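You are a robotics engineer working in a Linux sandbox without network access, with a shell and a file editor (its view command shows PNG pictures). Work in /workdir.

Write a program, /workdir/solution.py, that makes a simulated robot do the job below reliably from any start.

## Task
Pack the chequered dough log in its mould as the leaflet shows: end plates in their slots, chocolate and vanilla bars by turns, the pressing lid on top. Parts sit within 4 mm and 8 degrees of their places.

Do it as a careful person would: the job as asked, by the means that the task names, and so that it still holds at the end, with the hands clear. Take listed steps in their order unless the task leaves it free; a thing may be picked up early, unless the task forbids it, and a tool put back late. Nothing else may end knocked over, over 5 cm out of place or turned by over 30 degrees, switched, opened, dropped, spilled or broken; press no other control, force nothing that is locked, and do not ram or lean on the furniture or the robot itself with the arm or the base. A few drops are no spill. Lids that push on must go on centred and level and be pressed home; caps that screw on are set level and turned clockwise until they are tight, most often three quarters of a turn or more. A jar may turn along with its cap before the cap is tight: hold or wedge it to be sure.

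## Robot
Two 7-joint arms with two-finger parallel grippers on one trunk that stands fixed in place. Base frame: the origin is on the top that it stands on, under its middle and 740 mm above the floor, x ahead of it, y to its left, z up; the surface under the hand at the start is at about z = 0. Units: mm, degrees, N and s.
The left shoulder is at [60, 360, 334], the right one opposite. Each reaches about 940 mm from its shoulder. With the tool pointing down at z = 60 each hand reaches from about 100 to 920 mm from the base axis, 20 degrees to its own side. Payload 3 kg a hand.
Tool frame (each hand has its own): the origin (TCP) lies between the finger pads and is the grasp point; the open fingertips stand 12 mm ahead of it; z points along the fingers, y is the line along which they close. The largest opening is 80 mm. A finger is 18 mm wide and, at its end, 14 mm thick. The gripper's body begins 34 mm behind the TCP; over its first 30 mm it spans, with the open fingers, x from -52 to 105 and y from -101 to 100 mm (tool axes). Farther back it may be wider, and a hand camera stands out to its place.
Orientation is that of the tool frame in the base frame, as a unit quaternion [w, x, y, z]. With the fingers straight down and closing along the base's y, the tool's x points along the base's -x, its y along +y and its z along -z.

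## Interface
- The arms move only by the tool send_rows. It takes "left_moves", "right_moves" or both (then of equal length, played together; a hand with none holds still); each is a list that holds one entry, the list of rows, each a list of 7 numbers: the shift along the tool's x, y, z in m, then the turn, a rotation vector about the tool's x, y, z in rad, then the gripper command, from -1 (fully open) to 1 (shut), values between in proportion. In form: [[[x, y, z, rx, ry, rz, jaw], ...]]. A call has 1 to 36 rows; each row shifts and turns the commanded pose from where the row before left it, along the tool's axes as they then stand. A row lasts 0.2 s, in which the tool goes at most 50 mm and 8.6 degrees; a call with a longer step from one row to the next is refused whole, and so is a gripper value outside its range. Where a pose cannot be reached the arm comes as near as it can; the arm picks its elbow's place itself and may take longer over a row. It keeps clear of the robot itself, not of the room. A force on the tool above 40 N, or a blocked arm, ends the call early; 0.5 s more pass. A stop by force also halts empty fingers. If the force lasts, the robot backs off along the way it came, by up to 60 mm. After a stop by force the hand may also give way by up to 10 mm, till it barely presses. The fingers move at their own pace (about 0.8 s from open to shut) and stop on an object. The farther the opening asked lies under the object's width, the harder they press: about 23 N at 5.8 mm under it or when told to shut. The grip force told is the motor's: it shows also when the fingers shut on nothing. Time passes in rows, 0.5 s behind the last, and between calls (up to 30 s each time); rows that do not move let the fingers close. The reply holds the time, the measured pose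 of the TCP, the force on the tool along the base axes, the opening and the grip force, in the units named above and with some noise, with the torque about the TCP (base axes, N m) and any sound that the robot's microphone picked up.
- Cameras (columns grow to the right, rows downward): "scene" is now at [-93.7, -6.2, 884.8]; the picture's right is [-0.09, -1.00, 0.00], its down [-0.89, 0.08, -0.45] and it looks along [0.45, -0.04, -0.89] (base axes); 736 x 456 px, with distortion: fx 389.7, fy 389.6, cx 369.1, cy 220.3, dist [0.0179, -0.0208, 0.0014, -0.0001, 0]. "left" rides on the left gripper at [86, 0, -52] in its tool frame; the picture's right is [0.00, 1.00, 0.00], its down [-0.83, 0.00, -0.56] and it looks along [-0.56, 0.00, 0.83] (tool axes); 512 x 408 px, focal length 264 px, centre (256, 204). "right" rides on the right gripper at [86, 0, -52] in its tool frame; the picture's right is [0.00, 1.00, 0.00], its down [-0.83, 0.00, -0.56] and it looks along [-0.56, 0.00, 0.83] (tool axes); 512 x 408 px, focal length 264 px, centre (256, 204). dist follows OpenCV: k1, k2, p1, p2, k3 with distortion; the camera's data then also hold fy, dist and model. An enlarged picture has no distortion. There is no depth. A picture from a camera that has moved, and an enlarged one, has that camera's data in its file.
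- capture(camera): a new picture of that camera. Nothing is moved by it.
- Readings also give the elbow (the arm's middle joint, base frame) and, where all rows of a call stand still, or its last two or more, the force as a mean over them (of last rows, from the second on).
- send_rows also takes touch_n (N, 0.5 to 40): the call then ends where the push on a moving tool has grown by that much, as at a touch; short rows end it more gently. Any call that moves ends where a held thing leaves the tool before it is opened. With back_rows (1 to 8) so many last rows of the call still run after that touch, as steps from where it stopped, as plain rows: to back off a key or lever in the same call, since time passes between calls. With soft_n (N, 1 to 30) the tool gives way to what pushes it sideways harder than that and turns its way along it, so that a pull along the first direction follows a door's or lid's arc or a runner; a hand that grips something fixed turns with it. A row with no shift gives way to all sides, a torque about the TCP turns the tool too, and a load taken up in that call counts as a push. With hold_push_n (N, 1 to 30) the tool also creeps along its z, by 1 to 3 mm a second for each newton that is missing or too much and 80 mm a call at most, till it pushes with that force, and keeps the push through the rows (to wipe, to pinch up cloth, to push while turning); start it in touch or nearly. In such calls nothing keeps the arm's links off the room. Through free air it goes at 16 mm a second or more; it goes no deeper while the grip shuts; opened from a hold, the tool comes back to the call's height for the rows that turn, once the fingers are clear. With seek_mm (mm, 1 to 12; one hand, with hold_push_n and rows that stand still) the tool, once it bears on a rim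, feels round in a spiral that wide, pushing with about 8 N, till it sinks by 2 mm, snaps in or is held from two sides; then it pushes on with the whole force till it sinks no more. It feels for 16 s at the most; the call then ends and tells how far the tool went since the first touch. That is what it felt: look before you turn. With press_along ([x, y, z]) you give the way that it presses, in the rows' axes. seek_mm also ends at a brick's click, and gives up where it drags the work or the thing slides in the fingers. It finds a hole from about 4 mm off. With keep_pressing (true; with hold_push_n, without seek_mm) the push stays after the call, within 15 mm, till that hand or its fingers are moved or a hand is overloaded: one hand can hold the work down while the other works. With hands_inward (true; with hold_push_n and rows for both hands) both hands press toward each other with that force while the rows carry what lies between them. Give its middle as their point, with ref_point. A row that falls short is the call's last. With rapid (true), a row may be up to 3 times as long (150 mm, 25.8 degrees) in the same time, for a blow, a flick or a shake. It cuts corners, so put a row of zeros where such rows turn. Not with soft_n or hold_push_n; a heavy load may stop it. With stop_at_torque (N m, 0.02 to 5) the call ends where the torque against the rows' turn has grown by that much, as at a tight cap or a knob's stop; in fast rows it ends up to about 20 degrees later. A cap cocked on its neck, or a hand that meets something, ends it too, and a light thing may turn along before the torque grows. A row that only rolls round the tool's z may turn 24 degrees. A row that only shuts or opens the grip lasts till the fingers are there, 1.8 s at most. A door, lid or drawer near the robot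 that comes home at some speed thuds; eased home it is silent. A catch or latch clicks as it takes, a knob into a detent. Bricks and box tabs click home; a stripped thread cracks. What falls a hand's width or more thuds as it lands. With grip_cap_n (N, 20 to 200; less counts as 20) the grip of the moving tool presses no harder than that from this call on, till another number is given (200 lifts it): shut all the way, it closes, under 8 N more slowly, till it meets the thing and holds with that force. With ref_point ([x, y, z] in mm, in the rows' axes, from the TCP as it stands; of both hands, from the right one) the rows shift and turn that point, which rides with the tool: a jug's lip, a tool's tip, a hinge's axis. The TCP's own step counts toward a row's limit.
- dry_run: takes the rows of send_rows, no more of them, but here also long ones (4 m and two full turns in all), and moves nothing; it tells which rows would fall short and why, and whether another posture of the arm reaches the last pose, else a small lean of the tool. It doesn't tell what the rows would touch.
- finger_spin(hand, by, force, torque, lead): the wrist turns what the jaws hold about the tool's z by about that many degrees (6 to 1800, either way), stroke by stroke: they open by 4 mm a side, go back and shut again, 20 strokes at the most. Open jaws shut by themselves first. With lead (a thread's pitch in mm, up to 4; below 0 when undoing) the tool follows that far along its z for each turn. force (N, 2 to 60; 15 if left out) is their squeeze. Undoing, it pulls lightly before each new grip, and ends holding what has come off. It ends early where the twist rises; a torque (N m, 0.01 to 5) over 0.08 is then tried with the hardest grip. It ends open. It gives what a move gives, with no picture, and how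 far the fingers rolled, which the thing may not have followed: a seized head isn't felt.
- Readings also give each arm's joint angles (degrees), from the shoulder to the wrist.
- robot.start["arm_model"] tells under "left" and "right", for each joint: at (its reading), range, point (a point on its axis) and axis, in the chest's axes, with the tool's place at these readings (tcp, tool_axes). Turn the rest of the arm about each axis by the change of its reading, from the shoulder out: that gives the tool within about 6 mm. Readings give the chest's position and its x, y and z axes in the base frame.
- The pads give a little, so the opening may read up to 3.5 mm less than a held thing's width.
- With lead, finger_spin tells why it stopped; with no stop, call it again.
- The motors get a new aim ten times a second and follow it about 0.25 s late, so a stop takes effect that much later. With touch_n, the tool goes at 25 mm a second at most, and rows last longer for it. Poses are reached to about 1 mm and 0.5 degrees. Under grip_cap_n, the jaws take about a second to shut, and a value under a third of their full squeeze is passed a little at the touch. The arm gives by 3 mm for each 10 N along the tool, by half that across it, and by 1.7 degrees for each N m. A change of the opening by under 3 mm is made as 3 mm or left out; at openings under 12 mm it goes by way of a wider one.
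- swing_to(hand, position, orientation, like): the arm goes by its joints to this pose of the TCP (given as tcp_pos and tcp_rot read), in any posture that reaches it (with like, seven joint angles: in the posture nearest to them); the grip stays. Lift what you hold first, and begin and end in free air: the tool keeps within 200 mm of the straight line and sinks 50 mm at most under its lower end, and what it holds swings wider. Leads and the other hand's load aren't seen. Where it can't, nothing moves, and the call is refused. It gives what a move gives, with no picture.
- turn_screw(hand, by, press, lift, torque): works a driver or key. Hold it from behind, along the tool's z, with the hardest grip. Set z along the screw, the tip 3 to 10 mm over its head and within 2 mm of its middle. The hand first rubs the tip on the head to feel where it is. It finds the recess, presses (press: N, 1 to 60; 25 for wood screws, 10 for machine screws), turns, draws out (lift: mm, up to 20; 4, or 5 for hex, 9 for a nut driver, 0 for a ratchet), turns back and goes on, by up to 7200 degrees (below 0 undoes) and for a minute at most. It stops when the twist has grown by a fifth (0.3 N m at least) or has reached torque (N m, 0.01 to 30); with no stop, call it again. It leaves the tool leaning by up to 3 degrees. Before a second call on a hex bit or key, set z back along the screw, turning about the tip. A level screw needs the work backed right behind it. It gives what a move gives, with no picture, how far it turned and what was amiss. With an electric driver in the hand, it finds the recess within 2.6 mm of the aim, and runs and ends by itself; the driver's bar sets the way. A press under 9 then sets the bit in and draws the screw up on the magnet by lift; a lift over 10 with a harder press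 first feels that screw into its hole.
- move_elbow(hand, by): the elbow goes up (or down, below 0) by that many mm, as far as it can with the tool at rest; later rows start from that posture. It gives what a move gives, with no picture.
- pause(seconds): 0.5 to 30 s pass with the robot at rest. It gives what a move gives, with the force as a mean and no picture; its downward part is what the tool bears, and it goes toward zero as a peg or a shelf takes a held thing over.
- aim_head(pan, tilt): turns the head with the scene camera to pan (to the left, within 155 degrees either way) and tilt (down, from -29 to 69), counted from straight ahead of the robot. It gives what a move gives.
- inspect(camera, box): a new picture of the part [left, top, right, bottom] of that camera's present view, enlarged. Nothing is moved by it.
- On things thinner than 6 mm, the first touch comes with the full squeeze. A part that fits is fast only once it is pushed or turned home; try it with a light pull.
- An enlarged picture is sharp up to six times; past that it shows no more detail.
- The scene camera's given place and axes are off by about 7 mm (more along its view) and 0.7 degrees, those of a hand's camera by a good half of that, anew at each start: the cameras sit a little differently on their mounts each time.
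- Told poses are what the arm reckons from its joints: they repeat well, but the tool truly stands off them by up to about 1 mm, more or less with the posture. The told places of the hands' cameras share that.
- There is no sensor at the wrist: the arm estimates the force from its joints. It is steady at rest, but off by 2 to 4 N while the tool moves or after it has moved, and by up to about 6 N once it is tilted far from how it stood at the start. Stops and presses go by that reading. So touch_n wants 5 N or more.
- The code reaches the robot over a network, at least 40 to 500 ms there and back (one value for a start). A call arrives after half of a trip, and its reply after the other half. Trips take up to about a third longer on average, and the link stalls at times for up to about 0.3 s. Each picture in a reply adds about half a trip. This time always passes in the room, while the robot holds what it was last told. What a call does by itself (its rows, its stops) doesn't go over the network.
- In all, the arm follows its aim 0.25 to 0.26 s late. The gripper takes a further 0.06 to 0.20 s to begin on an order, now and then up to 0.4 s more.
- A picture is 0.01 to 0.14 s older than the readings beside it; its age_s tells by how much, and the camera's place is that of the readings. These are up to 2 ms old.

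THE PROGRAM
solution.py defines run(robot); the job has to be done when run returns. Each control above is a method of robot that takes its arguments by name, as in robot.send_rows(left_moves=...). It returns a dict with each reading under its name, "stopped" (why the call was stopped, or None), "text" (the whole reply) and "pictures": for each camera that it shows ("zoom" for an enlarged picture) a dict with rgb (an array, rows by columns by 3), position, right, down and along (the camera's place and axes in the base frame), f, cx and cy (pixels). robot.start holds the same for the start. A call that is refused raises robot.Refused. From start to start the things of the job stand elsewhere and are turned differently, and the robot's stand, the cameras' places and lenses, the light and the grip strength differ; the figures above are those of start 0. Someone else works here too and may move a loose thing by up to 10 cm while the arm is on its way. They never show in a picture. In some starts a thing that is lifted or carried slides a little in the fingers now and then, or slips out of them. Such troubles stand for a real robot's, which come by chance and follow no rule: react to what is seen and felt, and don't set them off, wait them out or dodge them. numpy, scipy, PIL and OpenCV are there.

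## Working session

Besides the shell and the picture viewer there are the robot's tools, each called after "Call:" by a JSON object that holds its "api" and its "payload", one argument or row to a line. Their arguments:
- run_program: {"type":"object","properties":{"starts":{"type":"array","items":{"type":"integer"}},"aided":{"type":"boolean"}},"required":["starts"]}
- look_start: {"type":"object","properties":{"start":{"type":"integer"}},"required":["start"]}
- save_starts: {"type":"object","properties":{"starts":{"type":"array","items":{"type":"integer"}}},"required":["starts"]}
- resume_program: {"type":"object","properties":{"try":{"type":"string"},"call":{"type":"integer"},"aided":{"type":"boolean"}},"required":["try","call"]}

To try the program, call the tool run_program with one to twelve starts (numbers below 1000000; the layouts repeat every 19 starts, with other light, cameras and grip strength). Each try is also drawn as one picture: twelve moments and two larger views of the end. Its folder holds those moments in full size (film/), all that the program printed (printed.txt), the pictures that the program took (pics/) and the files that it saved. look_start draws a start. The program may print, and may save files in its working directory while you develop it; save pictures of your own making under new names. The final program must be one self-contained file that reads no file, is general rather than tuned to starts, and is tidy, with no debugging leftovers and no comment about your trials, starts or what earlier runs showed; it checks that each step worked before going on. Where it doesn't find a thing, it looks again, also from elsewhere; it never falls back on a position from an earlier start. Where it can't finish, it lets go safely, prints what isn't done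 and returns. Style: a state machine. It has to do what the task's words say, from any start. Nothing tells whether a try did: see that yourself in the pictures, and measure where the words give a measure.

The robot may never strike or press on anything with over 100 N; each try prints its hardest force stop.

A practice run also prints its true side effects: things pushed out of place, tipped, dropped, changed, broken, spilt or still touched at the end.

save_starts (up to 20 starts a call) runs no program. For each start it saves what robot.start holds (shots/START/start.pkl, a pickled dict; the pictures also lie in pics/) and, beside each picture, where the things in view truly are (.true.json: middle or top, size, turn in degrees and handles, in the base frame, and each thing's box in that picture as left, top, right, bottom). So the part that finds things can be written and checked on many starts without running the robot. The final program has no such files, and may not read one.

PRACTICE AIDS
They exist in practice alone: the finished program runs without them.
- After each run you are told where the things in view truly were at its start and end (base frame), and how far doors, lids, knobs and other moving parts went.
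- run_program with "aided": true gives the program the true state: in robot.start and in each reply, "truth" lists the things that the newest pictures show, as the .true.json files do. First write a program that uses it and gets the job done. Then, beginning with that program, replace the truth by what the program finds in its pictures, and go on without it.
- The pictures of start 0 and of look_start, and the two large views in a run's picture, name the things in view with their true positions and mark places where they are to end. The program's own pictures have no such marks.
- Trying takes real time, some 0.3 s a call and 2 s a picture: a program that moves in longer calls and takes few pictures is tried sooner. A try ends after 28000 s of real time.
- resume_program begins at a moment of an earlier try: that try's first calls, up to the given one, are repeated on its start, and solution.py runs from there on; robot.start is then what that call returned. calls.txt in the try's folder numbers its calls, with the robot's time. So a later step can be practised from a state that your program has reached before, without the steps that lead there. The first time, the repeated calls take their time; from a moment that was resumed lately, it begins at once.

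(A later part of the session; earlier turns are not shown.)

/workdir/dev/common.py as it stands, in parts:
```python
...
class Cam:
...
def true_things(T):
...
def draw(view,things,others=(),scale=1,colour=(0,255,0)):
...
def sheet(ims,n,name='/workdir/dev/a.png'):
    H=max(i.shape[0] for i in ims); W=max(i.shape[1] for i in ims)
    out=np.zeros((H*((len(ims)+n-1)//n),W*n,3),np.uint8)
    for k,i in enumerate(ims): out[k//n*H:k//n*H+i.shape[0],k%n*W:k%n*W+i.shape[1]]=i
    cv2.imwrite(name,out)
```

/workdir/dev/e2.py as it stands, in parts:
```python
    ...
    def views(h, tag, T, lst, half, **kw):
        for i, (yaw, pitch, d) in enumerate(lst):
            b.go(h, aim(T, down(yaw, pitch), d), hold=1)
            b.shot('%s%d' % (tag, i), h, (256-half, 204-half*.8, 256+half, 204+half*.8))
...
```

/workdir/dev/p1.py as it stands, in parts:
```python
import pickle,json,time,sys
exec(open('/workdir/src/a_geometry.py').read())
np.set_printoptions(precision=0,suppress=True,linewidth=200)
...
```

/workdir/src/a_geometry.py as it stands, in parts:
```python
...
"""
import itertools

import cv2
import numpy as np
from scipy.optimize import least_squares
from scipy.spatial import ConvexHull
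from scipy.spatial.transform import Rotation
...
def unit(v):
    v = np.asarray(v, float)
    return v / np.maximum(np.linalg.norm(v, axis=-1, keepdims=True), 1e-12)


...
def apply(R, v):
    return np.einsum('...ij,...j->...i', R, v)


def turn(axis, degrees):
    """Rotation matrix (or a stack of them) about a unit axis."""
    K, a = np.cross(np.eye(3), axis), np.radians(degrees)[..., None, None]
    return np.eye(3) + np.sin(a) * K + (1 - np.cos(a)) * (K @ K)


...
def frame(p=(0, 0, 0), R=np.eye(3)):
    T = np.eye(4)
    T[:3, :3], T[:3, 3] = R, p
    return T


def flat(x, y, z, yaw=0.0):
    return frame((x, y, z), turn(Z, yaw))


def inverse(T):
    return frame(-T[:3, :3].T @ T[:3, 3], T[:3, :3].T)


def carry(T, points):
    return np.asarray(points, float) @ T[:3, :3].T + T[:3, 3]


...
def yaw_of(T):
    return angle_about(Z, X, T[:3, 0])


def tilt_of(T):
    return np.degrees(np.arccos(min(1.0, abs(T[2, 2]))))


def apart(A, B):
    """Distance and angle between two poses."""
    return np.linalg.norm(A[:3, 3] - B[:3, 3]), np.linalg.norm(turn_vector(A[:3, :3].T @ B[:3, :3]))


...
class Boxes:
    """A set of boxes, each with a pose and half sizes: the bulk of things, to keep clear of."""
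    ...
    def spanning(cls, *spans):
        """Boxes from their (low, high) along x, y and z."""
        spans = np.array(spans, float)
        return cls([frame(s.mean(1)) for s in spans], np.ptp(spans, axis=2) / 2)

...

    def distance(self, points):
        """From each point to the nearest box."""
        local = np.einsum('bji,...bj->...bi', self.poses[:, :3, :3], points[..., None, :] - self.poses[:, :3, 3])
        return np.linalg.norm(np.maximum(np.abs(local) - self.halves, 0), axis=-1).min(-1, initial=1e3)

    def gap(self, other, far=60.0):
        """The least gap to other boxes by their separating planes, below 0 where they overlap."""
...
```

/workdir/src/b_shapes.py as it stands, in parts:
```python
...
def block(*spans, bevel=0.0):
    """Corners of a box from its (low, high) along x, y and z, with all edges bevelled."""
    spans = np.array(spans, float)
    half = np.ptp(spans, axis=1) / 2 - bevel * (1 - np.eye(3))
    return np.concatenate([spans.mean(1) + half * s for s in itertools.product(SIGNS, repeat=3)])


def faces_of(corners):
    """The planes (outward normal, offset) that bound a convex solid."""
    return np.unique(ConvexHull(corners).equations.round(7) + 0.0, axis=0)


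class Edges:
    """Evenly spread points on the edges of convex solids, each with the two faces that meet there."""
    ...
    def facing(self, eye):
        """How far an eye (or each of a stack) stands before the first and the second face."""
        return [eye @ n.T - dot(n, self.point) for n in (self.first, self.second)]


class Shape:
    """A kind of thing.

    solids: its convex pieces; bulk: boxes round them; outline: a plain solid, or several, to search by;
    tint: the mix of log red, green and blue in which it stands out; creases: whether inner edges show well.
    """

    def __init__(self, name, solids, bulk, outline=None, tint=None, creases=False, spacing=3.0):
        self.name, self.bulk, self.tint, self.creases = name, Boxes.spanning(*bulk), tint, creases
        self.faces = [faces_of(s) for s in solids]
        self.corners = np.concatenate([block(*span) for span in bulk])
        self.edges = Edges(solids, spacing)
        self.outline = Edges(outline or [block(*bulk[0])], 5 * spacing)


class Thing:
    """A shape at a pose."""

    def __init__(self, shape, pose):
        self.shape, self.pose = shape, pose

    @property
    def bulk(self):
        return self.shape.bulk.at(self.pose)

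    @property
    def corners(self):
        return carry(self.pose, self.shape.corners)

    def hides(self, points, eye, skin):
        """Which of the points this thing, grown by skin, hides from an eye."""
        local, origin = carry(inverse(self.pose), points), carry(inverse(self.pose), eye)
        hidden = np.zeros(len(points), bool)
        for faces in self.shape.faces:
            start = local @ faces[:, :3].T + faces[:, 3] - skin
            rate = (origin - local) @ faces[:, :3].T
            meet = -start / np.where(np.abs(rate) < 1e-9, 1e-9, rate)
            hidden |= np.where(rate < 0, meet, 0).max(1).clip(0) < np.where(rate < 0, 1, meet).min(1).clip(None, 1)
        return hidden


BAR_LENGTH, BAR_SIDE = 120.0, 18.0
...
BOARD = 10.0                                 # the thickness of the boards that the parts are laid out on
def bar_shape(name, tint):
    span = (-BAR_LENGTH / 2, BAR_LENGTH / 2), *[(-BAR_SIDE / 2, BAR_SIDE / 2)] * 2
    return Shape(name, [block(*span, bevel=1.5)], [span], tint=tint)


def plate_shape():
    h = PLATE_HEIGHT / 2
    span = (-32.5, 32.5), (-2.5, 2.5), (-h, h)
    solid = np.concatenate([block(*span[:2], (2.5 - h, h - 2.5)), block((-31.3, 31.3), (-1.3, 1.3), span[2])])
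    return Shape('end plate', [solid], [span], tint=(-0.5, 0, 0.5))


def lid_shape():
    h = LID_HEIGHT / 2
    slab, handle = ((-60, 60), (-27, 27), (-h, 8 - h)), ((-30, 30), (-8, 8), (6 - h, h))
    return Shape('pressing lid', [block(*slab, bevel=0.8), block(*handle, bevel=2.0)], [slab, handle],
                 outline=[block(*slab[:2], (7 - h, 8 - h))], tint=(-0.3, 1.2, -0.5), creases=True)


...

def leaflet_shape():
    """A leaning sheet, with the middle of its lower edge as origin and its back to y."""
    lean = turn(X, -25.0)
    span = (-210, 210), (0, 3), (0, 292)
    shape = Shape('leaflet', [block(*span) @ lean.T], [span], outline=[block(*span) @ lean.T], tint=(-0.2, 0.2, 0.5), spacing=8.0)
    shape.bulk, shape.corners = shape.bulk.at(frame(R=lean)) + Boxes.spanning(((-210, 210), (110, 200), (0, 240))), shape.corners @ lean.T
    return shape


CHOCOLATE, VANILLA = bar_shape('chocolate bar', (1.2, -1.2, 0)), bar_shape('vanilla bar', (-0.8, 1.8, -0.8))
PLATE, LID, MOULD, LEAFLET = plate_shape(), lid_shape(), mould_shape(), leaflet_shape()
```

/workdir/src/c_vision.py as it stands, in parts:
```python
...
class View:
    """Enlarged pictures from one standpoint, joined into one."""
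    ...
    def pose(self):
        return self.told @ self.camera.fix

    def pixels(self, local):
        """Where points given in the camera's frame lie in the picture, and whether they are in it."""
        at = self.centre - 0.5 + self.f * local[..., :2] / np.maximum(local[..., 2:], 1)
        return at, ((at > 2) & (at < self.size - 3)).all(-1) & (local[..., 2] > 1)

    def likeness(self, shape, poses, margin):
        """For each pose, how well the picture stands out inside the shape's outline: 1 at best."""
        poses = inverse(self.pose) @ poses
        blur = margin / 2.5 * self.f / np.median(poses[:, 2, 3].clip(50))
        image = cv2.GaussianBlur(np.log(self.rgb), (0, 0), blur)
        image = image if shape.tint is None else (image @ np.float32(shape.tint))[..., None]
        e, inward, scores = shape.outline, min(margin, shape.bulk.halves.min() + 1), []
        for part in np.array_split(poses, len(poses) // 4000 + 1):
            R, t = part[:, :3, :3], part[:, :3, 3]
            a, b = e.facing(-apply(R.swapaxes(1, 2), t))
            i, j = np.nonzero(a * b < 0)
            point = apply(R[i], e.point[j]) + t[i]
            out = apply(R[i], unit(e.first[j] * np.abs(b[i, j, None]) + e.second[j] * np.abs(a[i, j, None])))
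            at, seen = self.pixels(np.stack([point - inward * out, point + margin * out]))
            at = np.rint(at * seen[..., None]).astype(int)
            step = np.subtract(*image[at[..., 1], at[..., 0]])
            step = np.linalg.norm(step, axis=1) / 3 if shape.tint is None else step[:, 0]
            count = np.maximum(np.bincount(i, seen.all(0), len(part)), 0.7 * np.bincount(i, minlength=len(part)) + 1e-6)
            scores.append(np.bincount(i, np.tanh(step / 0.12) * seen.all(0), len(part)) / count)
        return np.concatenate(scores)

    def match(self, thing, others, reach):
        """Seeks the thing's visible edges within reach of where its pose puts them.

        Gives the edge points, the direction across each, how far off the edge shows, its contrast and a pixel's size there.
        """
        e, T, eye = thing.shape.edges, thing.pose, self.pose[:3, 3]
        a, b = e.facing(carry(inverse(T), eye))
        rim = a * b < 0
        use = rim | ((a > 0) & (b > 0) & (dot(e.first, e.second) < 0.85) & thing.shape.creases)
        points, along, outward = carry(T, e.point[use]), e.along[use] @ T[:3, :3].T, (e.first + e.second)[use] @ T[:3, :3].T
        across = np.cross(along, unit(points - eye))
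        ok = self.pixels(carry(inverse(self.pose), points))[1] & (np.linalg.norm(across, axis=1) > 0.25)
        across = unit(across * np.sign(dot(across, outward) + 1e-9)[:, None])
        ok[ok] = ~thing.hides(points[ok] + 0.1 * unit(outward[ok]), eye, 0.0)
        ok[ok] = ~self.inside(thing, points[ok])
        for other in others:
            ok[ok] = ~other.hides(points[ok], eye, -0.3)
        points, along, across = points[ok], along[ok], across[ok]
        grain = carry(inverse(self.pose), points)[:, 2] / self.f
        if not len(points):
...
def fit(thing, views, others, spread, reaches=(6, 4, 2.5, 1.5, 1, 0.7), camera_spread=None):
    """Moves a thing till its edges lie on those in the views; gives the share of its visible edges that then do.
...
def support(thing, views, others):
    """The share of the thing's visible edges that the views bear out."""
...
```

```bash
cd /workdir && python - <<'E'
s=open('src/b_shapes.py').read()
s=s.replace("""    lean = turn(X, -25.0)
    span = (-210, 210), (0, 3), (0, 292)""","""    lean = turn(X, -27.3)
    span = (-210, 210), (0, 3), (0, 297)""")
open('src/b_shapes.py','w').write(s)
E
cat > dev/s2.py <<'E'
exec(open('/workdir/dev/common.py').read())
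def grid(xs,ys,z,step):
    return np.array([(x,y,z) for x in np.arange(*xs,step) for y in np.arange(*ys,step)],float)
def standout(self,shape,spots):
    local=carry(inverse(self.pose),spots); at,seen=self.pixels(local)
    size=self.f/np.median(local[:,2].clip(50))
    small=cv2.resize(np.log(self.rgb)@np.float32(shape.tint),None,fx=1/(4*size),fy=1/(4*size),interpolation=cv2.INTER_AREA)
    blob=cv2.resize(cv2.GaussianBlur(small,(0,0),.7)-cv2.GaussianBlur(small,(0,0),7),tuple(self.size.tolist()))
    at=np.rint(at*seen[:,None]).astype(int)
    return np.where(seen,blob[at[:,1],at[:,0]],-1)
def likeliest(view,shape,spots,turns,margin,count):
    if shape.tint is not None and len(spots)>2500: spots=spots[np.argsort(-standout(view,shape,spots))[:2500]]
    poses=np.tile(np.array(turns),(len(spots),1,1,1)); poses[...,:3,3]+=spots[:,None]; poses=poses.reshape(-1,4,4)
    score=view.likeness(shape,poses,margin)
    out=[]
    for _ in range(count):
        k=score.argmax(); out.append((score[k],poses[k]))
        local=carry(inverse(poses[k]),poses[:,:3,3])
        score[(np.abs(local)<np.maximum(np.ptp(shape.corners,axis=0)/2,14))[:,:2].all(1)]=-9
    return out
for n in(38,39,41):
    L=pickle.load(open(f'runs/016_start{n}/log.pkl','rb'))
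    v=View(Cam(),L['tiles'])
    T=json.load(open(f'shots/{n%19}/pics/000_scene.true.json'))['things']
    TT=true_things(T)
    for sh,sp,yaws,mg,cnt in((MOULD,grid((220,560),(-350,350),0,10),range(0,180,10),6,2),(LEAFLET,grid((400,700),(-450,450),0,12),range(-111,-68,3),10,2),
        (LID,grid((120,650),(-650,650),28,6),range(0,180,8),5,3),(PLATE,grid((120,650),(-650,650),51,6),range(0,180,10),5,4),(CHOCOLATE,grid((120,650),(-650,650),19,5),range(0,180,6),5,8),(VANILLA,grid((120,650),(-650,650),19,5),range(0,180,6),5,7)):
        t0=time.time(); c=likeliest(v,sh,sp,[flat(0,0,0,a) for a in yaws],mg,cnt); t1=time.time()-t0; o=[]
        for s,P in c:
            th=Thing(sh,P); sp=fit(th,[v],[],[10,10,.01,.01,.01,5] if sh in(MOULD,LEAFLET) else [8,8,4,2,5,5],reaches=(12,8,6,4,2.5,1.5,1) if sh in(MOULD,LEAFLET) else (6,4,2.5,1.5,1))
            d=min(apart(t.pose,th.pose)[0] for t in TT if t.shape is sh)
            o.append(f'{s:.2f}/{sp:.2f}/{d:.0f}')
        print(n,sh.name,round(t1,1),round(time.time()-t0,1),*o)
E
python dev/s2.py
```

```text
38 mould 1.9 2.5 0.88/0.76/11 0.73/0.29/197
38 leaflet 0.7 0.8 0.81/0.76/10 0.46/0.44/103
38 pressing lid 0.8 1.1 0.71/0.45/811 0.58/0.43/314 0.57/0.22/458
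38 end plate 0.5 0.7 0.90/0.97/6 0.89/0.90/8 0.77/0.58/227 0.69/0.57/221
38 chocolate bar 0.8 1.1 1.00/1.00/14 1.00/1.00/13 1.00/1.00/14 0.98/0.98/13 0.90/0.95/14 0.76/0.58/560 0.67/0.52/48 0.63/0.25/474
38 vanilla bar 0.8 1.0 0.99/1.00/8 0.98/0.63/7 0.96/0.98/7 0.94/1.00/6 0.70/0.63/731 0.68/0.30/48 0.65/0.42/795
39 mould 2.1 2.6 0.87/0.44/11 0.69/0.23/247
39 leaflet 0.6 0.7 0.75/0.65/14 0.46/0.19/127
39 pressing lid 0.7 1.1 0.56/0.33/202 0.54/0.51/166 0.53/0.45/254
39 end plate 0.5 0.7 0.91/0.75/16 0.89/0.74/22 0.82/0.62/410 0.64/0.47/174
39 chocolate bar 0.9 1.1 1.00/1.00/8 1.00/1.00/10 0.98/1.00/9 0.94/1.00/11 0.83/0.60/10 0.78/1.00/501 0.76/1.00/554 0.62/0.22/604
39 vanilla bar 1.0 1.3 0.99/0.93/12 0.97/0.99/13 0.93/0.99/13 0.74/0.71/22 0.57/0.50/36 0.55/0.25/283 0.53/0.21/195
41 mould 2.5 3.0 0.88/0.83/8 0.74/0.22/208
41 leaflet 0.5 0.6 0.86/0.85/8 0.44/0.37/123
41 pressing lid 0.7 1.0 0.53/0.37/142 0.53/0.37/154 0.48/0.31/217
41 end plate 0.4 0.5 0.93/0.96/9 0.83/0.97/13 0.74/0.58/400 0.66/0.42/323
41 chocolate bar 0.6 0.8 1.00/1.00/8 1.00/1.00/8 1.00/1.00/8 0.95/0.98/8 0.86/0.90/14 0.70/0.56/356 0.70/0.50/517 0.67/0.21/416
41 vanilla bar 0.7 0.9 0.99/0.99/8 0.98/0.99/8 0.60/0.31/62 0.59/0.58/7 0.56/0.42/57 0.55/0.51/369 0.55/0.40/58
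```

```bash
cd /workdir && cat > dev/s3.py <<'E'
exec(open('/workdir/dev/common.py').read())
ims=[]
for n in(38,39,41):
    L=pickle.load(open(f'runs/016_start{n}/log.pkl','rb'))
    v=View(Cam(),L['tiles'])
    T=json.load(open(f'shots/{n%19}/pics/000_scene.true.json'))['things']
    TT=true_things(T)
    m=[t for t in TT if t.shape is MOULD][0]
    fit(m,[v],[],[.001]*6,reaches=(14,10,6,4,2.5,1.5,1,.7),camera_spread=[5,5,7,.6,.6,.6])
    def col(P):
        a=v.pixels(carry(inverse(v.pose),P))[0].round().astype(int); return v.rgb[a[1],a[0]].round()
    g=lambda s:[t for t in TT if t.shape is s]
    l=g(LID)[0].pose
    print('lid',col(carry(l,[45,0,-10])),col(carry(l,[-45,15,-10])),'handle',col(carry(l,[0,0,18])),'board',col(carry(l,[0,40,-18])),col(carry(l,[0,-40,-18])),'van',col(carry(g(VANILLA)[1].pose,[0,0,9])),'choc',col(carry(g(CHOCOLATE)[1].pose,[0,0,9])),'table',col(carry(m.pose,[0,-120,0])),'post',col(carry(m.pose,[40,36,86])),'plate',col(carry(g(PLATE)[0].pose,[0,0,0])), 'marble',col(carry(m.pose,[0,0,20])))
    ims.append(draw(v,[]))
sheet(ims[1:2],1)
E
python dev/s3.py
```

```text
lid [151. 142. 136.] [165. 172. 171.] handle [125. 134. 166.] board [ 83.  97. 119.] [110. 128. 151.] van [204. 211. 182.] choc [130.  86.  66.] table [99. 88. 79.] post [172. 158. 143.] plate [ 47.  78. 122.] marble [126. 136. 154.]
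lid [114. 117. 124.] [153. 157. 149.] handle [126. 147. 181.] board [104. 129. 152.] [ 95. 127. 155.] van [220. 237. 207.] choc [121.  88.  70.] table [112. 103.  91.] post [167. 169. 157.] plate [ 44.  85. 145.] marble [137. 158. 179.]
lid [175. 178. 169.] [158. 154. 140.] handle [137. 148. 176.] board [106. 121. 137.] [104. 122. 142.] van [221. 227. 187.] choc [119.  83.  63.] table [131. 106.  87.] post [182. 172. 154.] plate [ 57.  89. 130.] marble [152. 161. 176.]
```

View /workdir/dev/a.png

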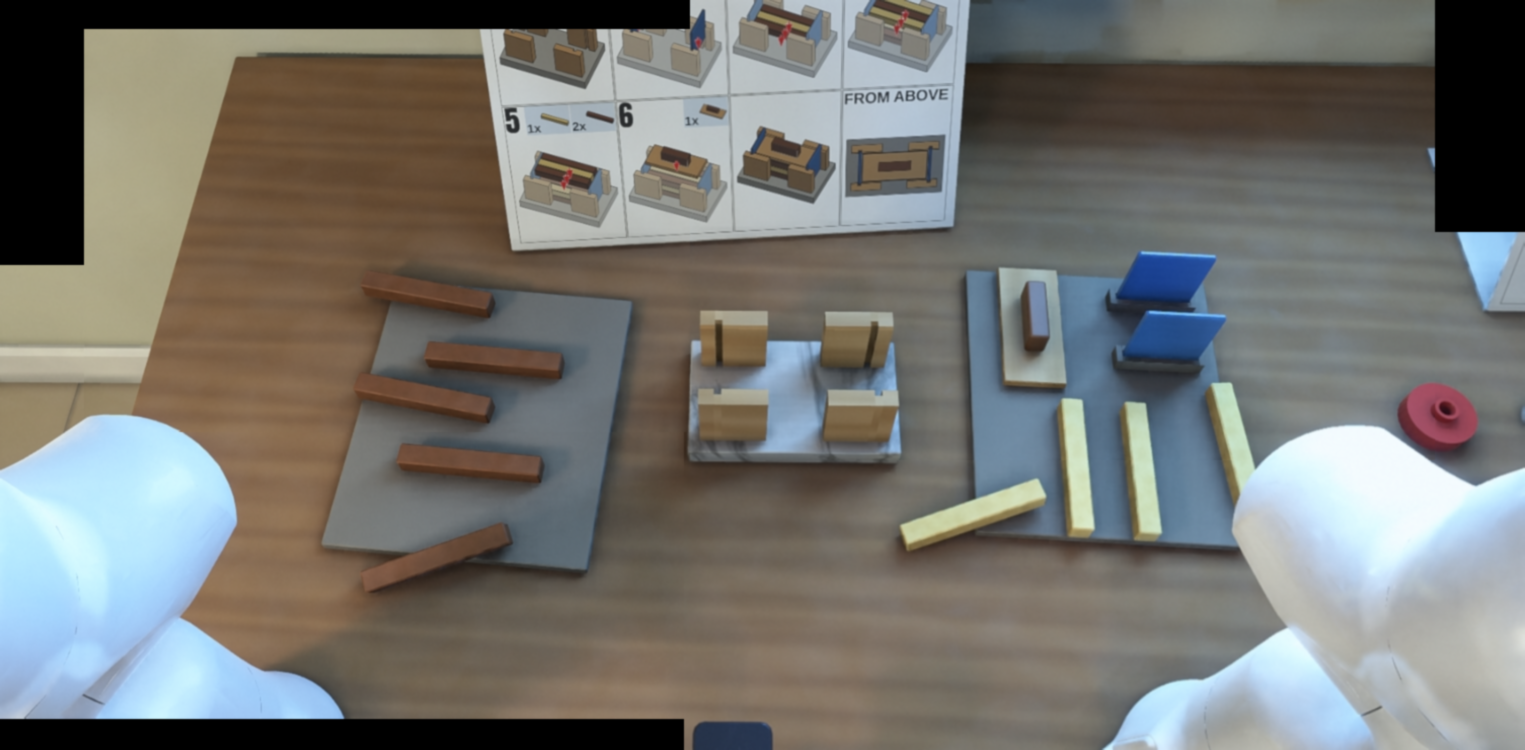

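```bash
cd /workdir && python - <<'E'
s=open('src/b_shapes.py').read()
s=s.replace("tint=(-0.3, 1.2, -0.5), creases=True","tint=(0.6, 0.4, 0), creases=True").replace("(1.2, -1.2, 0)","(1.2, -1.5, 0)").replace("(-0.8, 1.8, -0.8)","(-0.6, 1.8, -0.7)")
open('src/b_shapes.py','w').write(s)
E
python dev/s2.py | grep -v -e mould -e leaflet
cat > dev/s4.py <<'E'
exec(open('/workdir/dev/common.py').read())
L=pickle.load(open('runs/006_start0/log.pkl','rb'))+pickle.load(open('runs/008_start5/log.pkl','rb'))
print([(l['name'],l['cam'],l['pic']['rgb'].shape[:2],round(l['pic']['f'])) for l in L])
ims=[cv2.putText(cv2.resize(l['pic']['rgb'][:,:,::-1],(400,320)),l['name'],(5,20),0,.7,(0,255,0),2) for l in L if l['cam']!='scene']
sheet(ims[:20],5)
E
python dev/s4.py
```

```text
38 pressing lid 0.8 1.0 0.77/0.45/811 0.76/0.41/260 0.72/0.48/179
38 end plate 0.6 0.7 0.90/0.97/6 0.89/0.90/8 0.77/0.58/227 0.69/0.57/221
38 chocolate bar 0.9 1.2 1.00/1.00/15 1.00/1.00/14 1.00/1.00/13 0.98/0.94/13 0.93/0.93/14 0.91/0.62/554 0.81/0.35/427 0.77/0.55/32
38 vanilla bar 0.9 1.2 1.00/1.00/8 1.00/0.68/7 0.98/0.97/7 0.96/1.00/6 0.81/0.61/731 0.80/0.47/265 0.74/0.57/308
39 pressing lid 0.9 1.3 0.72/0.26/247 0.65/0.51/166 0.61/0.28/199
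39 end plate 0.6 0.8 0.91/0.75/16 0.89/0.74/22 0.82/0.62/410 0.64/0.47/174
39 chocolate bar 0.9 1.2 1.00/1.00/8 1.00/1.00/10 0.99/1.00/9 0.96/1.00/12 0.81/0.34/547 0.80/0.56/10 0.73/0.53/414 0.73/0.35/447
39 vanilla bar 1.0 1.2 1.00/0.93/12 1.00/0.97/13 0.97/0.41/13 0.80/0.24/283 0.79/0.72/22 0.71/0.22/305 0.66/0.60/553
41 pressing lid 0.8 1.2 0.65/0.37/142 0.65/0.28/215 0.62/0.37/154
41 end plate 0.6 0.7 0.93/0.96/9 0.83/0.97/13 0.74/0.58/400 0.66/0.42/323
41 chocolate bar 0.9 1.2 1.00/1.00/9 1.00/1.00/8 1.00/1.00/8 0.97/0.97/8 0.89/0.84/15 0.89/0.67/356 0.86/0.46/21 0.84/0.64/20
41 vanilla bar 1.0 1.2 1.00/0.98/8 1.00/0.99/8 0.79/0.41/236 0.71/0.49/319 0.68/0.50/369 0.68/0.46/480 0.66/0.25/282
[('p0', 'right', (408, 512), 264), ('p1', 'right', (408, 512), 264), ('p2', 'right', (408, 512), 264), ('p3', 'scene', (454, 736), 1864), ('p4', 'right', (408, 512), 264), ('b0', 'right', (408, 512), 264), ('b1', 'right', (408, 512), 264), ('b2', 'right', (408, 512), 264), ('b3', 'right', (408, 512), 264), ('b4', 'scene', (454, 736), 1864), ('b5', 'right', (408, 512), 264), ('s0', 'scene', (456, 736), 384), ('h0', 'left', (408, 512), 264), ('m0', 'left', (408, 512), 264), ('d0', 'left', (408, 512), 264), ('r0', 'left', (408, 512), 264), ('h1', 'right', (408, 512), 264), ('m1', 'right', (408, 512), 264), ('d1', 'right', (408, 512), 264), ('r1', 'right', (408, 512), 264), ('h2', 'left', (408, 512), 264), ('m2', 'left', (408, 512), 264), ('d2', 'left', (408, 512), 264), ('r2', 'left', (408, 512), 264), ('h3', 'right', (408, 512), 264), ('m3', 'right', (408, 512), 264), ('d3', 'right', (408, 512), 264), ('r3', 'right', (408, 512), 264), ('h4', 'left', (408, 512), 264), ('m4', 'left', (408, 512), 264), ('d4', 'left', (408, 512), 264), ('r4', 'left', (408, 512), 264), ('h5', 'right', (408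, 512), 264), ('m5', 'right', (408, 512), 264), ('d5', 'right', (408, 512), 264), ('r5', 'right', (408, 512), 264)]
```

View /workdir/dev/a.png

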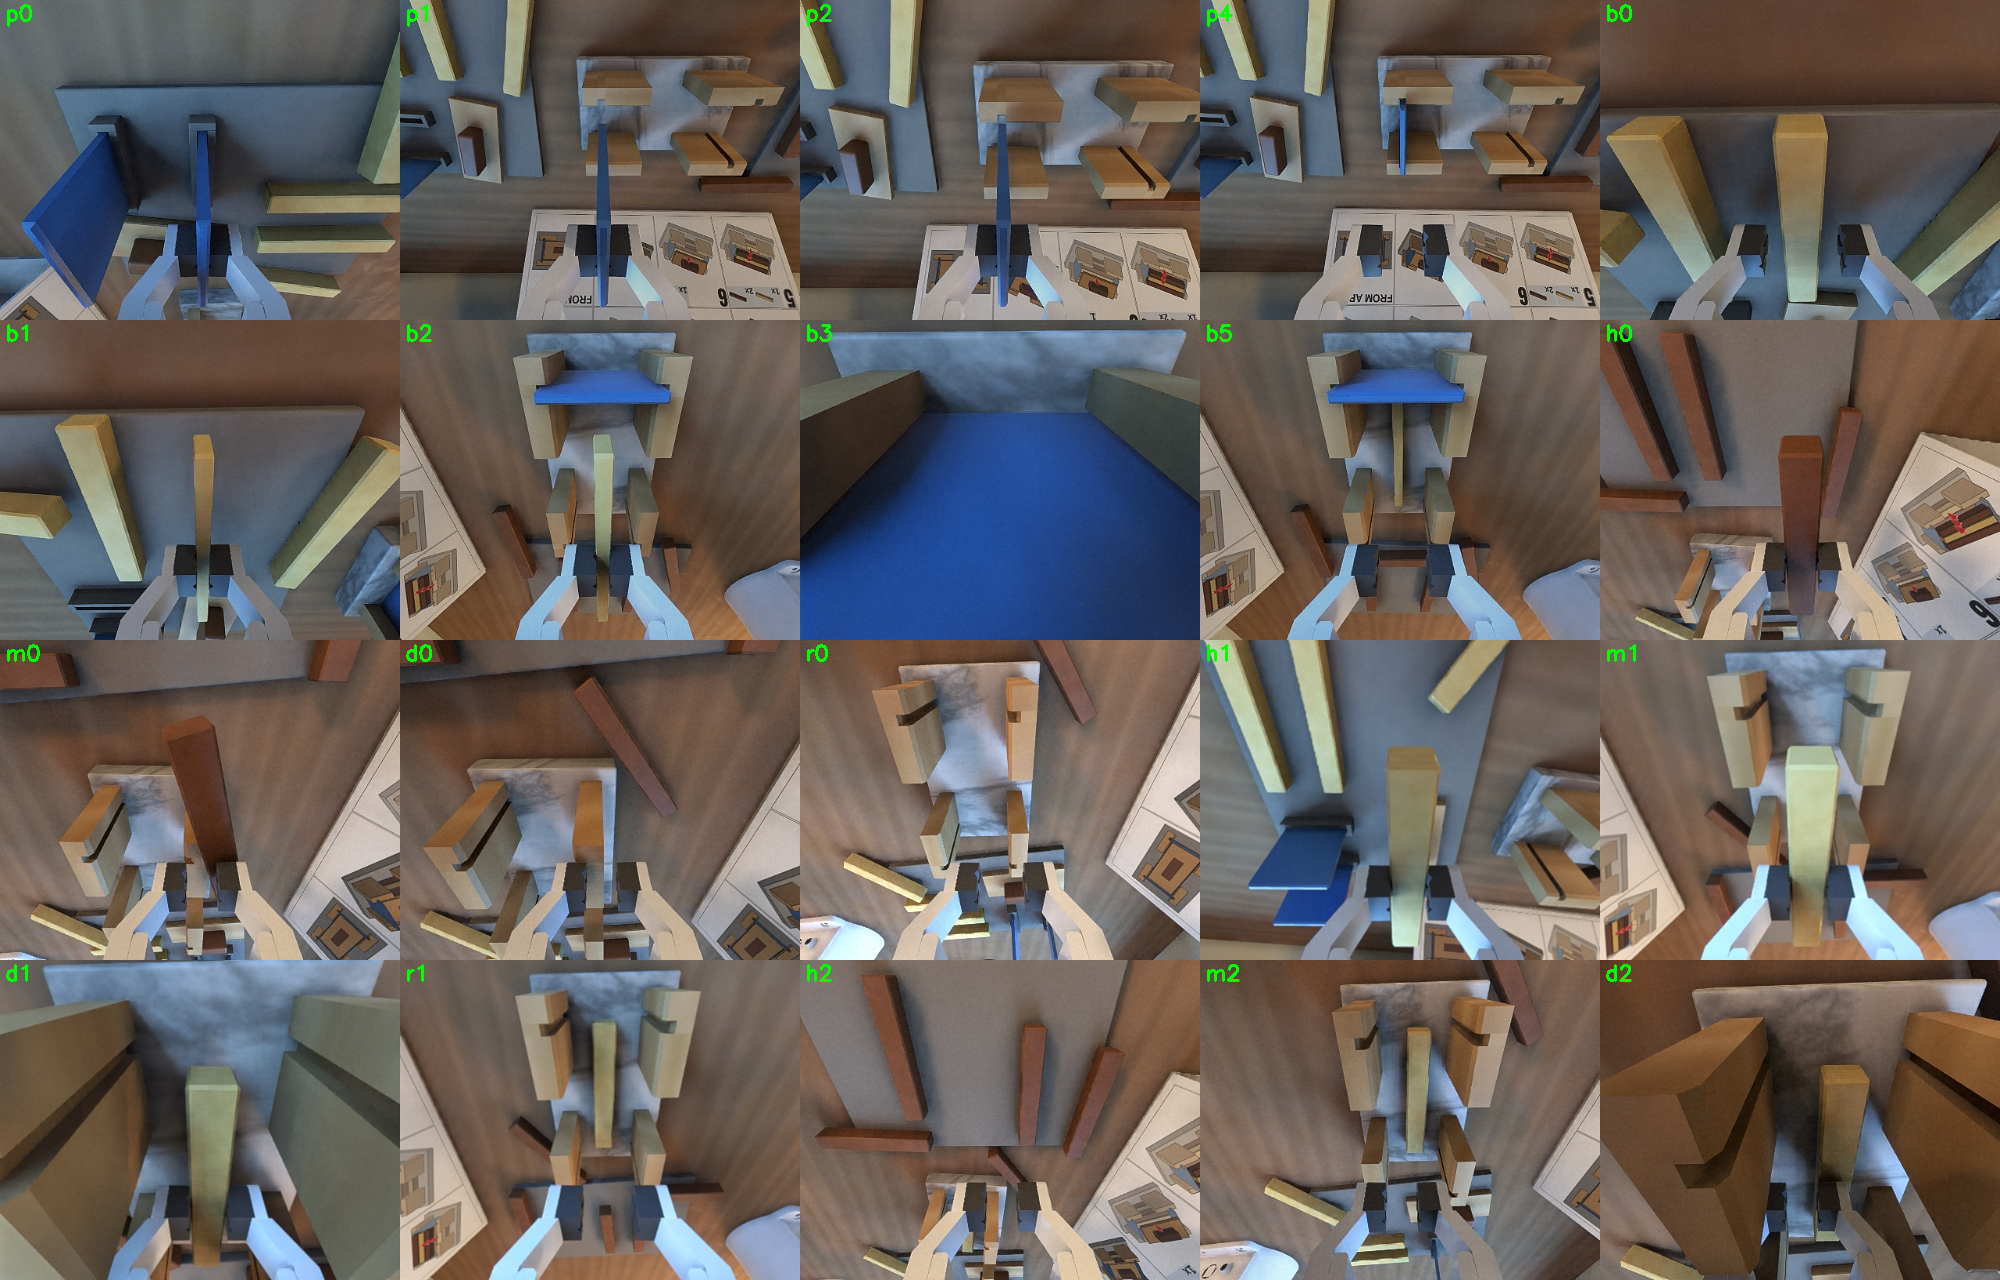

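```bash
cd /workdir && python - <<'E'
s=open('src/b_shapes.py').read()
s=s.replace('''    tint: the mix of log red, green and blue in which it stands out; creases: whether inner edges show well.
    """

    def __init__(self, name, solids, bulk, outline=None, tint=None, creases=False, spacing=3.0):
        self.name, self.bulk, self.tint, self.creases = name, Boxes.spanning(*bulk), tint, creases
        self.faces = [faces_of(s) for s in solids]
        self.corners = np.concatenate([block(*span) for span in bulk])
        self.edges = Edges(solids, spacing)
        self.outline = Edges(outline or [block(*bulk[0])], 5 * spacing)
''','''    tint: the mix of log red, green and blue in which it stands out; creases: whether inner edges show well;
    rests: the poses that it lies in on the bench, but for its place and yaw.
    """

    def __init__(self, name, solids, bulk, outline=None, tint=None, creases=False, spacing=3.0, rests=(np.eye(4),)):
        self.name, self.bulk, self.tint, self.creases, self.rests = name, Boxes.spanning(*bulk), tint, creases, rests
        self.faces = [faces_of(s) for s in solids]
        self.edges = Edges(solids, spacing)
        self.outline = Edges(outline or [block(*bulk[0])], 7 * spacing)
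''')
s=s.replace('''    @property
    def corners(self):
        return carry(self.pose, self.shape.corners)

''','')
s=s.replace("tint=tint)","tint=tint, rests=[flat(0, 0, BOARD + BAR_SIDE / 2)])")
s=s.replace("tint=(-0.5, 0, 0.5))","tint=(-0.5, 0, 0.5), rests=[flat(0, 0, BOARD + h)])")
s=s.replace("tint=(0.6, 0.4, 0), creases=True)","tint=(0.6, 0.4, 0), creases=True, rests=[flat(0, 0, BOARD + h)])")
a=s.index('def leaflet_shape'); b=s.index('CHOCOLATE, VANILLA =')
s=s[:a]+'''def leaflet_shape():
    """A leaning sheet, with the middle of its lower edge as origin and its back to y."""
    lean, span = frame(R=turn(X, -27.3)), ((-210, 210), (0, 3), (0, 297))
    sheet = carry(lean, block(*span))
    shape = Shape('leaflet', [sheet], [((-210, 210), (130, 193), (0, 240))], outline=[sheet], tint=(-0.2, 0.2, 0.5), spacing=6.0)
    shape.bulk += Boxes.spanning(span).at(lean)
    return shape


@functools.cache
def hand_shape(opening):
    """The gripper in its tool frame; of its solids only the fingers show in its camera."""
    fingers = [((-10.5, 10.5), sorted((s * opening / 2, s * (opening / 2 + thickness))), along)
               for s in SIGNS for thickness, along in ((14, (-5, 12)), (26, (-34, -5)))]
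    body = [((-20, 20), (-104, 104), (-50, -34)), ((-32, 32), (-104, 104), (-105, -50)), ((-52, -30), (-16, 16), (-80, -44)),
            ((30, 85), (-24, 24), (-95, -59)), ((85, 105), (-24, 24), (-95, -47)), ((-45, 45), (-45, 45), (-200, -105))]
    return Shape('hand', [block(*span) for span in fingers], fingers + body)


def bulk_of(things):
    return sum((thing.bulk for thing in things), Boxes())


'''+s[b:]
open('src/b_shapes.py','w').write(s)

s=open('src/a_geometry.py').read()
s=s.replace("import itertools\n","import functools\nimport itertools\n").replace("from scipy.optimize import least_squares\n","")
s=s.replace('''    def distance(self, points):''','''    @property
    def corners(self):
        local = self.halves[:, None] * list(itertools.product(SIGNS, repeat=3))
        return (apply(self.poses[:, None, :3, :3], local) + self.poses[:, None, :3, 3]).reshape(-1, 3)

    def distance(self, points):''')
open('src/a_geometry.py','w').write(s)

s=open('src/c_vision.py').read()
a=s.index('    def likeness'); b=s.index('    def match')
s=s[:a]+'''    def shows(self, points):
        return self.pixels(carry(inverse(self.pose), points))[1]

    def likeness(self, shape, poses, margin):
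        """For each pose, how well the picture stands out inside the shape's outline: 1 at best."""
        poses = (inverse(self.pose) @ poses).astype(np.float32)
        image = cv2.GaussianBlur(np.log(self.rgb), (0, 0), margin / 2.5 * self.f / np.median(poses[:, 2, 3].clip(100)))
        image = image if shape.tint is None else (image @ np.float32(shape.tint))[..., None]
        e, inward, scores = shape.outline, min(margin, shape.bulk.halves.min() + 1), []
        for part in np.array_split(poses, len(poses) // 2000 + 1):
            R, t = part[:, :3, :3].swapaxes(1, 2), part[:, :3, 3]
            a, b = e.facing(-apply(R, t))
            rim = a * b < 0
            out = unit(e.first * np.abs(b)[..., None] + e.second * np.abs(a)[..., None])
            at, seen = self.pixels(np.stack([e.point - inward * out, e.point + margin * out]) @ R + t[:, None])
            at, seen = np.rint(at * seen[..., None]).astype(int), seen.all(0) & rim
            step = np.subtract(*image[at[..., 1], at[..., 0]])
            step = np.linalg.norm(step, axis=-1) / 3 if shape.tint is None else step[..., 0]
            scores.append(np.sum(np.tanh(step / 0.15) * seen, 1) / np.maximum(seen.sum(1), 0.8 * rim.sum(1) + 1e-6))
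        return np.concatenate(scores)

'''+s[b:]
s=s.replace("ok = self.pixels(carry(inverse(self.pose), points))[1] &","ok = self.shows(points) &")
s+='''

SURE = 0.65                          # the support from which a thing counts as seen
LOOSE = (8, 8, 5, 3, 6, 6)           # spreads: of a part that may lie askew
STANDING = (10, 10, 0.7, 0.01, 0.01, 4)     # of a thing that stands on the table


def settle(thing, views, others):
    """Fits a thing that is roughly known, if need be from other heights and slopes as well; gives its support."""
    first, best = thing.pose, (-1.0, thing.pose)
    if thing.shape in (MOULD, LEAFLET):
        thing.pose = flat(*first[:2, 3], 0, yaw_of(first))
        return fit(thing, views, others, STANDING, reaches=(14, 10, 7, 5, 3, 2, 1.2, 0.8))
    ray = first[:3, 3] - views[0].pose[:3, 3]
    for rise, pitch in ((0, 0), (-BOARD, 0), (0, 10), (0, -10)):
        thing.pose = frame(ray * rise / ray[2]) @ first @ frame(R=turn(Y, pitch))
        share = fit(thing, views, others, LOOSE, reaches=(7, 5, 3.5, 2.5, 1.5, 1, 0.7))
        best = max(best, (share, thing.pose), key=lambda pair: pair[0] + 0.05 * (pair is best))
        if best[0] > 0.9:
            break
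    thing.pose = best[1]
    return best[0]


def seek(shape, view, area, others, most=1):
    """Up to so many things of a shape that the view shows in an area (low and high x and y), beside the others."""
    step, yaws = {MOULD: (10, range(0, 180, 10)), LEAFLET: (14, range(-120, -59, 4)),
                  PLATE: (10, range(0, 180, 12)), LID: (9, range(0, 180, 10))}.get(shape, (7, range(0, 180, 8)))
    spots = np.array([(x, y, 0) for x in np.arange(*area[:, 0], step) for y in np.arange(*area[:, 1], step)], float)
    spots = spots[view.shows(spots + shape.rests[0][:3, 3])]
    if not len(spots):
        return []
    poses = np.tile([flat(0, 0, 0, yaw) @ rest for yaw in yaws for rest in shape.rests], (len(spots), 1, 1, 1))
    poses[..., :3, 3] += spots[:, None]
    poses = poses.reshape(-1, 4, 4)
    scores, found = view.likeness(shape, poses, 0.7 * step), []
    poses, scores = poses[scores > 0.55], scores[scores > 0.55]
    for _ in range(most + 14):
        if len(found) == most or not len(poses):
            break
        thing = Thing(shape, poses[scores.argmax()])
        far = thing.bulk.distance(poses[:, :3, 3]) > step
        poses, scores = poses[far], scores[far]
        if thing.bulk.gap(bulk_of(others + found)) > -12 and settle(thing, [view], others + found) > SURE:
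            found += [thing] * bool(thing.bulk.gap(bulk_of(others + found)) > -4)
    return found
'''
open('src/c_vision.py','w').write(s)
E
cat > dev/s2.py <<'E'
exec(open('/workdir/dev/common.py').read())
_settle=settle
def settle(t,v,o):
    s=_settle(t,v,o); d=min(apart(t.pose,q.pose)[0] for q in TT if q.shape is t.shape); out.append(f'{s:.2f}/{d:.0f}'); return s
for n in(38,39,41):
    L=pickle.load(open(f'runs/016_start{n}/log.pkl','rb'))
    v=View(Cam(),L['tiles'])
    T=json.load(open(f'shots/{n%19}/pics/000_scene.true.json'))['things']
    TT=true_things(T); known=[]
    for sh,area,cnt in((MOULD,[[220,-350],[560,350]],1),(LEAFLET,[[400,-450],[700,450]],1),(LID,[[120,-650],[650,650]],1),(PLATE,[[120,-650],[650,650]],2),(CHOCOLATE,[[120,-650],[650,650]],5),(VANILLA,[[120,-650],[650,650]],4)):
        t0=time.time(); out=[]; f=seek(sh,v,np.array(area),known,cnt); 
        print(n,sh.name,round(time.time()-t0,1),len(f),*out)
        if sh is MOULD:
            f=[t for t in TT if t.shape is MOULD]; fit(f[0],[v],[],[.001]*6,reaches=(14,10,6,4,2.5,1.5,1,.7),camera_spread=[5,5,7,.6,.6,.6])
        known+=f
E
python dev/s2.py
```

```text
38 mould 3.2 1 0.88/10
38 leaflet 0.7 1 0.89/2
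38 pressing lid 2.4 1 0.75/5
38 end plate 1.1 2 0.97/5 0.97/4
38 chocolate bar 3.5 5 1.00/3 1.00/2 1.00/3 0.94/4 0.94/3
38 vanilla bar 3.7 4 0.83/0 0.99/7 0.99/5 1.00/1
39 mould 5.5 0 0.45/10 0.25/206 0.24/301 0.24/270 0.24/124 0.26/280 0.23/306 0.24/196 0.17/119 0.18/260 0.22/247
39 leaflet 0.6 1 0.88/3
39 pressing lid 2.4 1 0.68/3
39 end plate 1.3 2 0.99/10 0.99/7
39 chocolate bar 5.8 5 1.00/3 1.00/2 1.00/2 1.00/2 0.53/1 0.34/550 0.00/427 0.55/415 0.46/617 0.43/447 0.46/239 0.45/488 0.00/197 0.38/619 0.00/287 0.77/560
39 vanilla bar 4.2 4 0.96/3 0.98/1 0.51/293 0.98/143 0.37/8 0.98/450 0.69/142 0.95/335 0.77/261 1.00/550
41 mould 2.5 1 0.83/8
41 leaflet 0.6 1 0.85/3
41 pressing lid 2.6 1 0.83/6
41 end plate 1.2 2 0.95/8 0.96/9
41 chocolate bar 4.0 5 1.00/3 1.00/4 1.00/3 0.97/3 0.84/11
41 vanilla bar 4.9 3 0.99/1 0.38/3 0.75/149 0.86/382 0.56/2 0.93/305 0.44/199 0.38/214 0.15/63
```

```bash
cd /workdir && cat > dev/s2.py <<'E'
exec(open('/workdir/dev/common.py').read())
_settle=settle; ims=[]
def crop(v,t,o,txt):
    im=draw(v,[t],o,scale=2); a=v.pixels(carry(inverse(v.pose),t.pose[:3,3]))[0]*2
    im=cv2.getRectSubPix(im,(380,380),(float(a[0]),float(a[1])))
    return cv2.putText(im,txt,(5,20),0,.6,(0,255,255),2)
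def settle(t,v,o):
    s=_settle(t,v,o); d=min(apart(t.pose,q.pose)[0] for q in TT if q.shape is t.shape); out.append(f'{s:.2f}/{d:.0f}')
    if (d<20)!=(s>SURE) or (d<20 and s<.88 and t.shape in(CHOCOLATE,VANILLA)): ims.append(crop(v[0],t,o,f'{n} {t.shape.name[:4]} {s:.2f} z{t.pose[2,3]:.0f} t{tilt_of(t.pose):.0f}'))
    return s
for n in(38,39,41):
    L=pickle.load(open(f'runs/016_start{n}/log.pkl','rb'))
    v=View(Cam(),L['tiles'])
    T=json.load(open(f'shots/{n%19}/pics/000_scene.true.json'))['things']
    TT=true_things(T); known=[]
    for sh,area,cnt in((MOULD,[[220,-350],[560,350]],1),(LEAFLET,[[400,-450],[700,450]],1),(LID,[[120,-650],[650,650]],1),(PLATE,[[120,-650],[650,650]],2),(CHOCOLATE,[[120,-650],[650,650]],5),(VANILLA,[[120,-650],[650,650]],4)):
        t0=time.time(); out=[]; f=seek(sh,v,np.array(area),known,cnt) if sh is not MOULD else []
        print(n,sh.name,round(time.time()-t0,1),len(f),*out)
        if sh is MOULD:
            f=[t for t in TT if t.shape is MOULD]; fit(f[0],[v],[],[.001]*6,reaches=(14,10,6,4,2.5,1.5,1,.7),camera_spread=[5,5,7,.6,.6,.6])
        known+=f
sheet(ims[:15],5)
E
python dev/s2.py | grep bar
```

```text
38 chocolate bar 3.7 5 1.00/3 1.00/2 1.00/3 0.94/4 0.94/3
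38 vanilla bar 3.9 4 0.83/0 0.99/7 0.99/5 1.00/1
39 chocolate bar 5.7 5 1.00/3 1.00/2 1.00/2 1.00/2 0.53/1 0.34/550 0.00/427 0.55/415 0.46/617 0.43/447 0.46/239 0.45/488 0.00/197 0.38/619 0.00/287 0.77/560
39 vanilla bar 4.2 4 0.96/3 0.98/1 0.51/293 0.98/143 0.37/8 0.98/450 0.69/142 0.95/335 0.77/261 1.00/550
41 chocolate bar 3.6 5 1.00/3 1.00/4 1.00/3 0.97/3 0.84/11
41 vanilla bar 3.7 3 0.99/1 0.38/3 0.75/149 0.86/382 0.56/2 0.93/305 0.44/199 0.38/214 0.15/63
```

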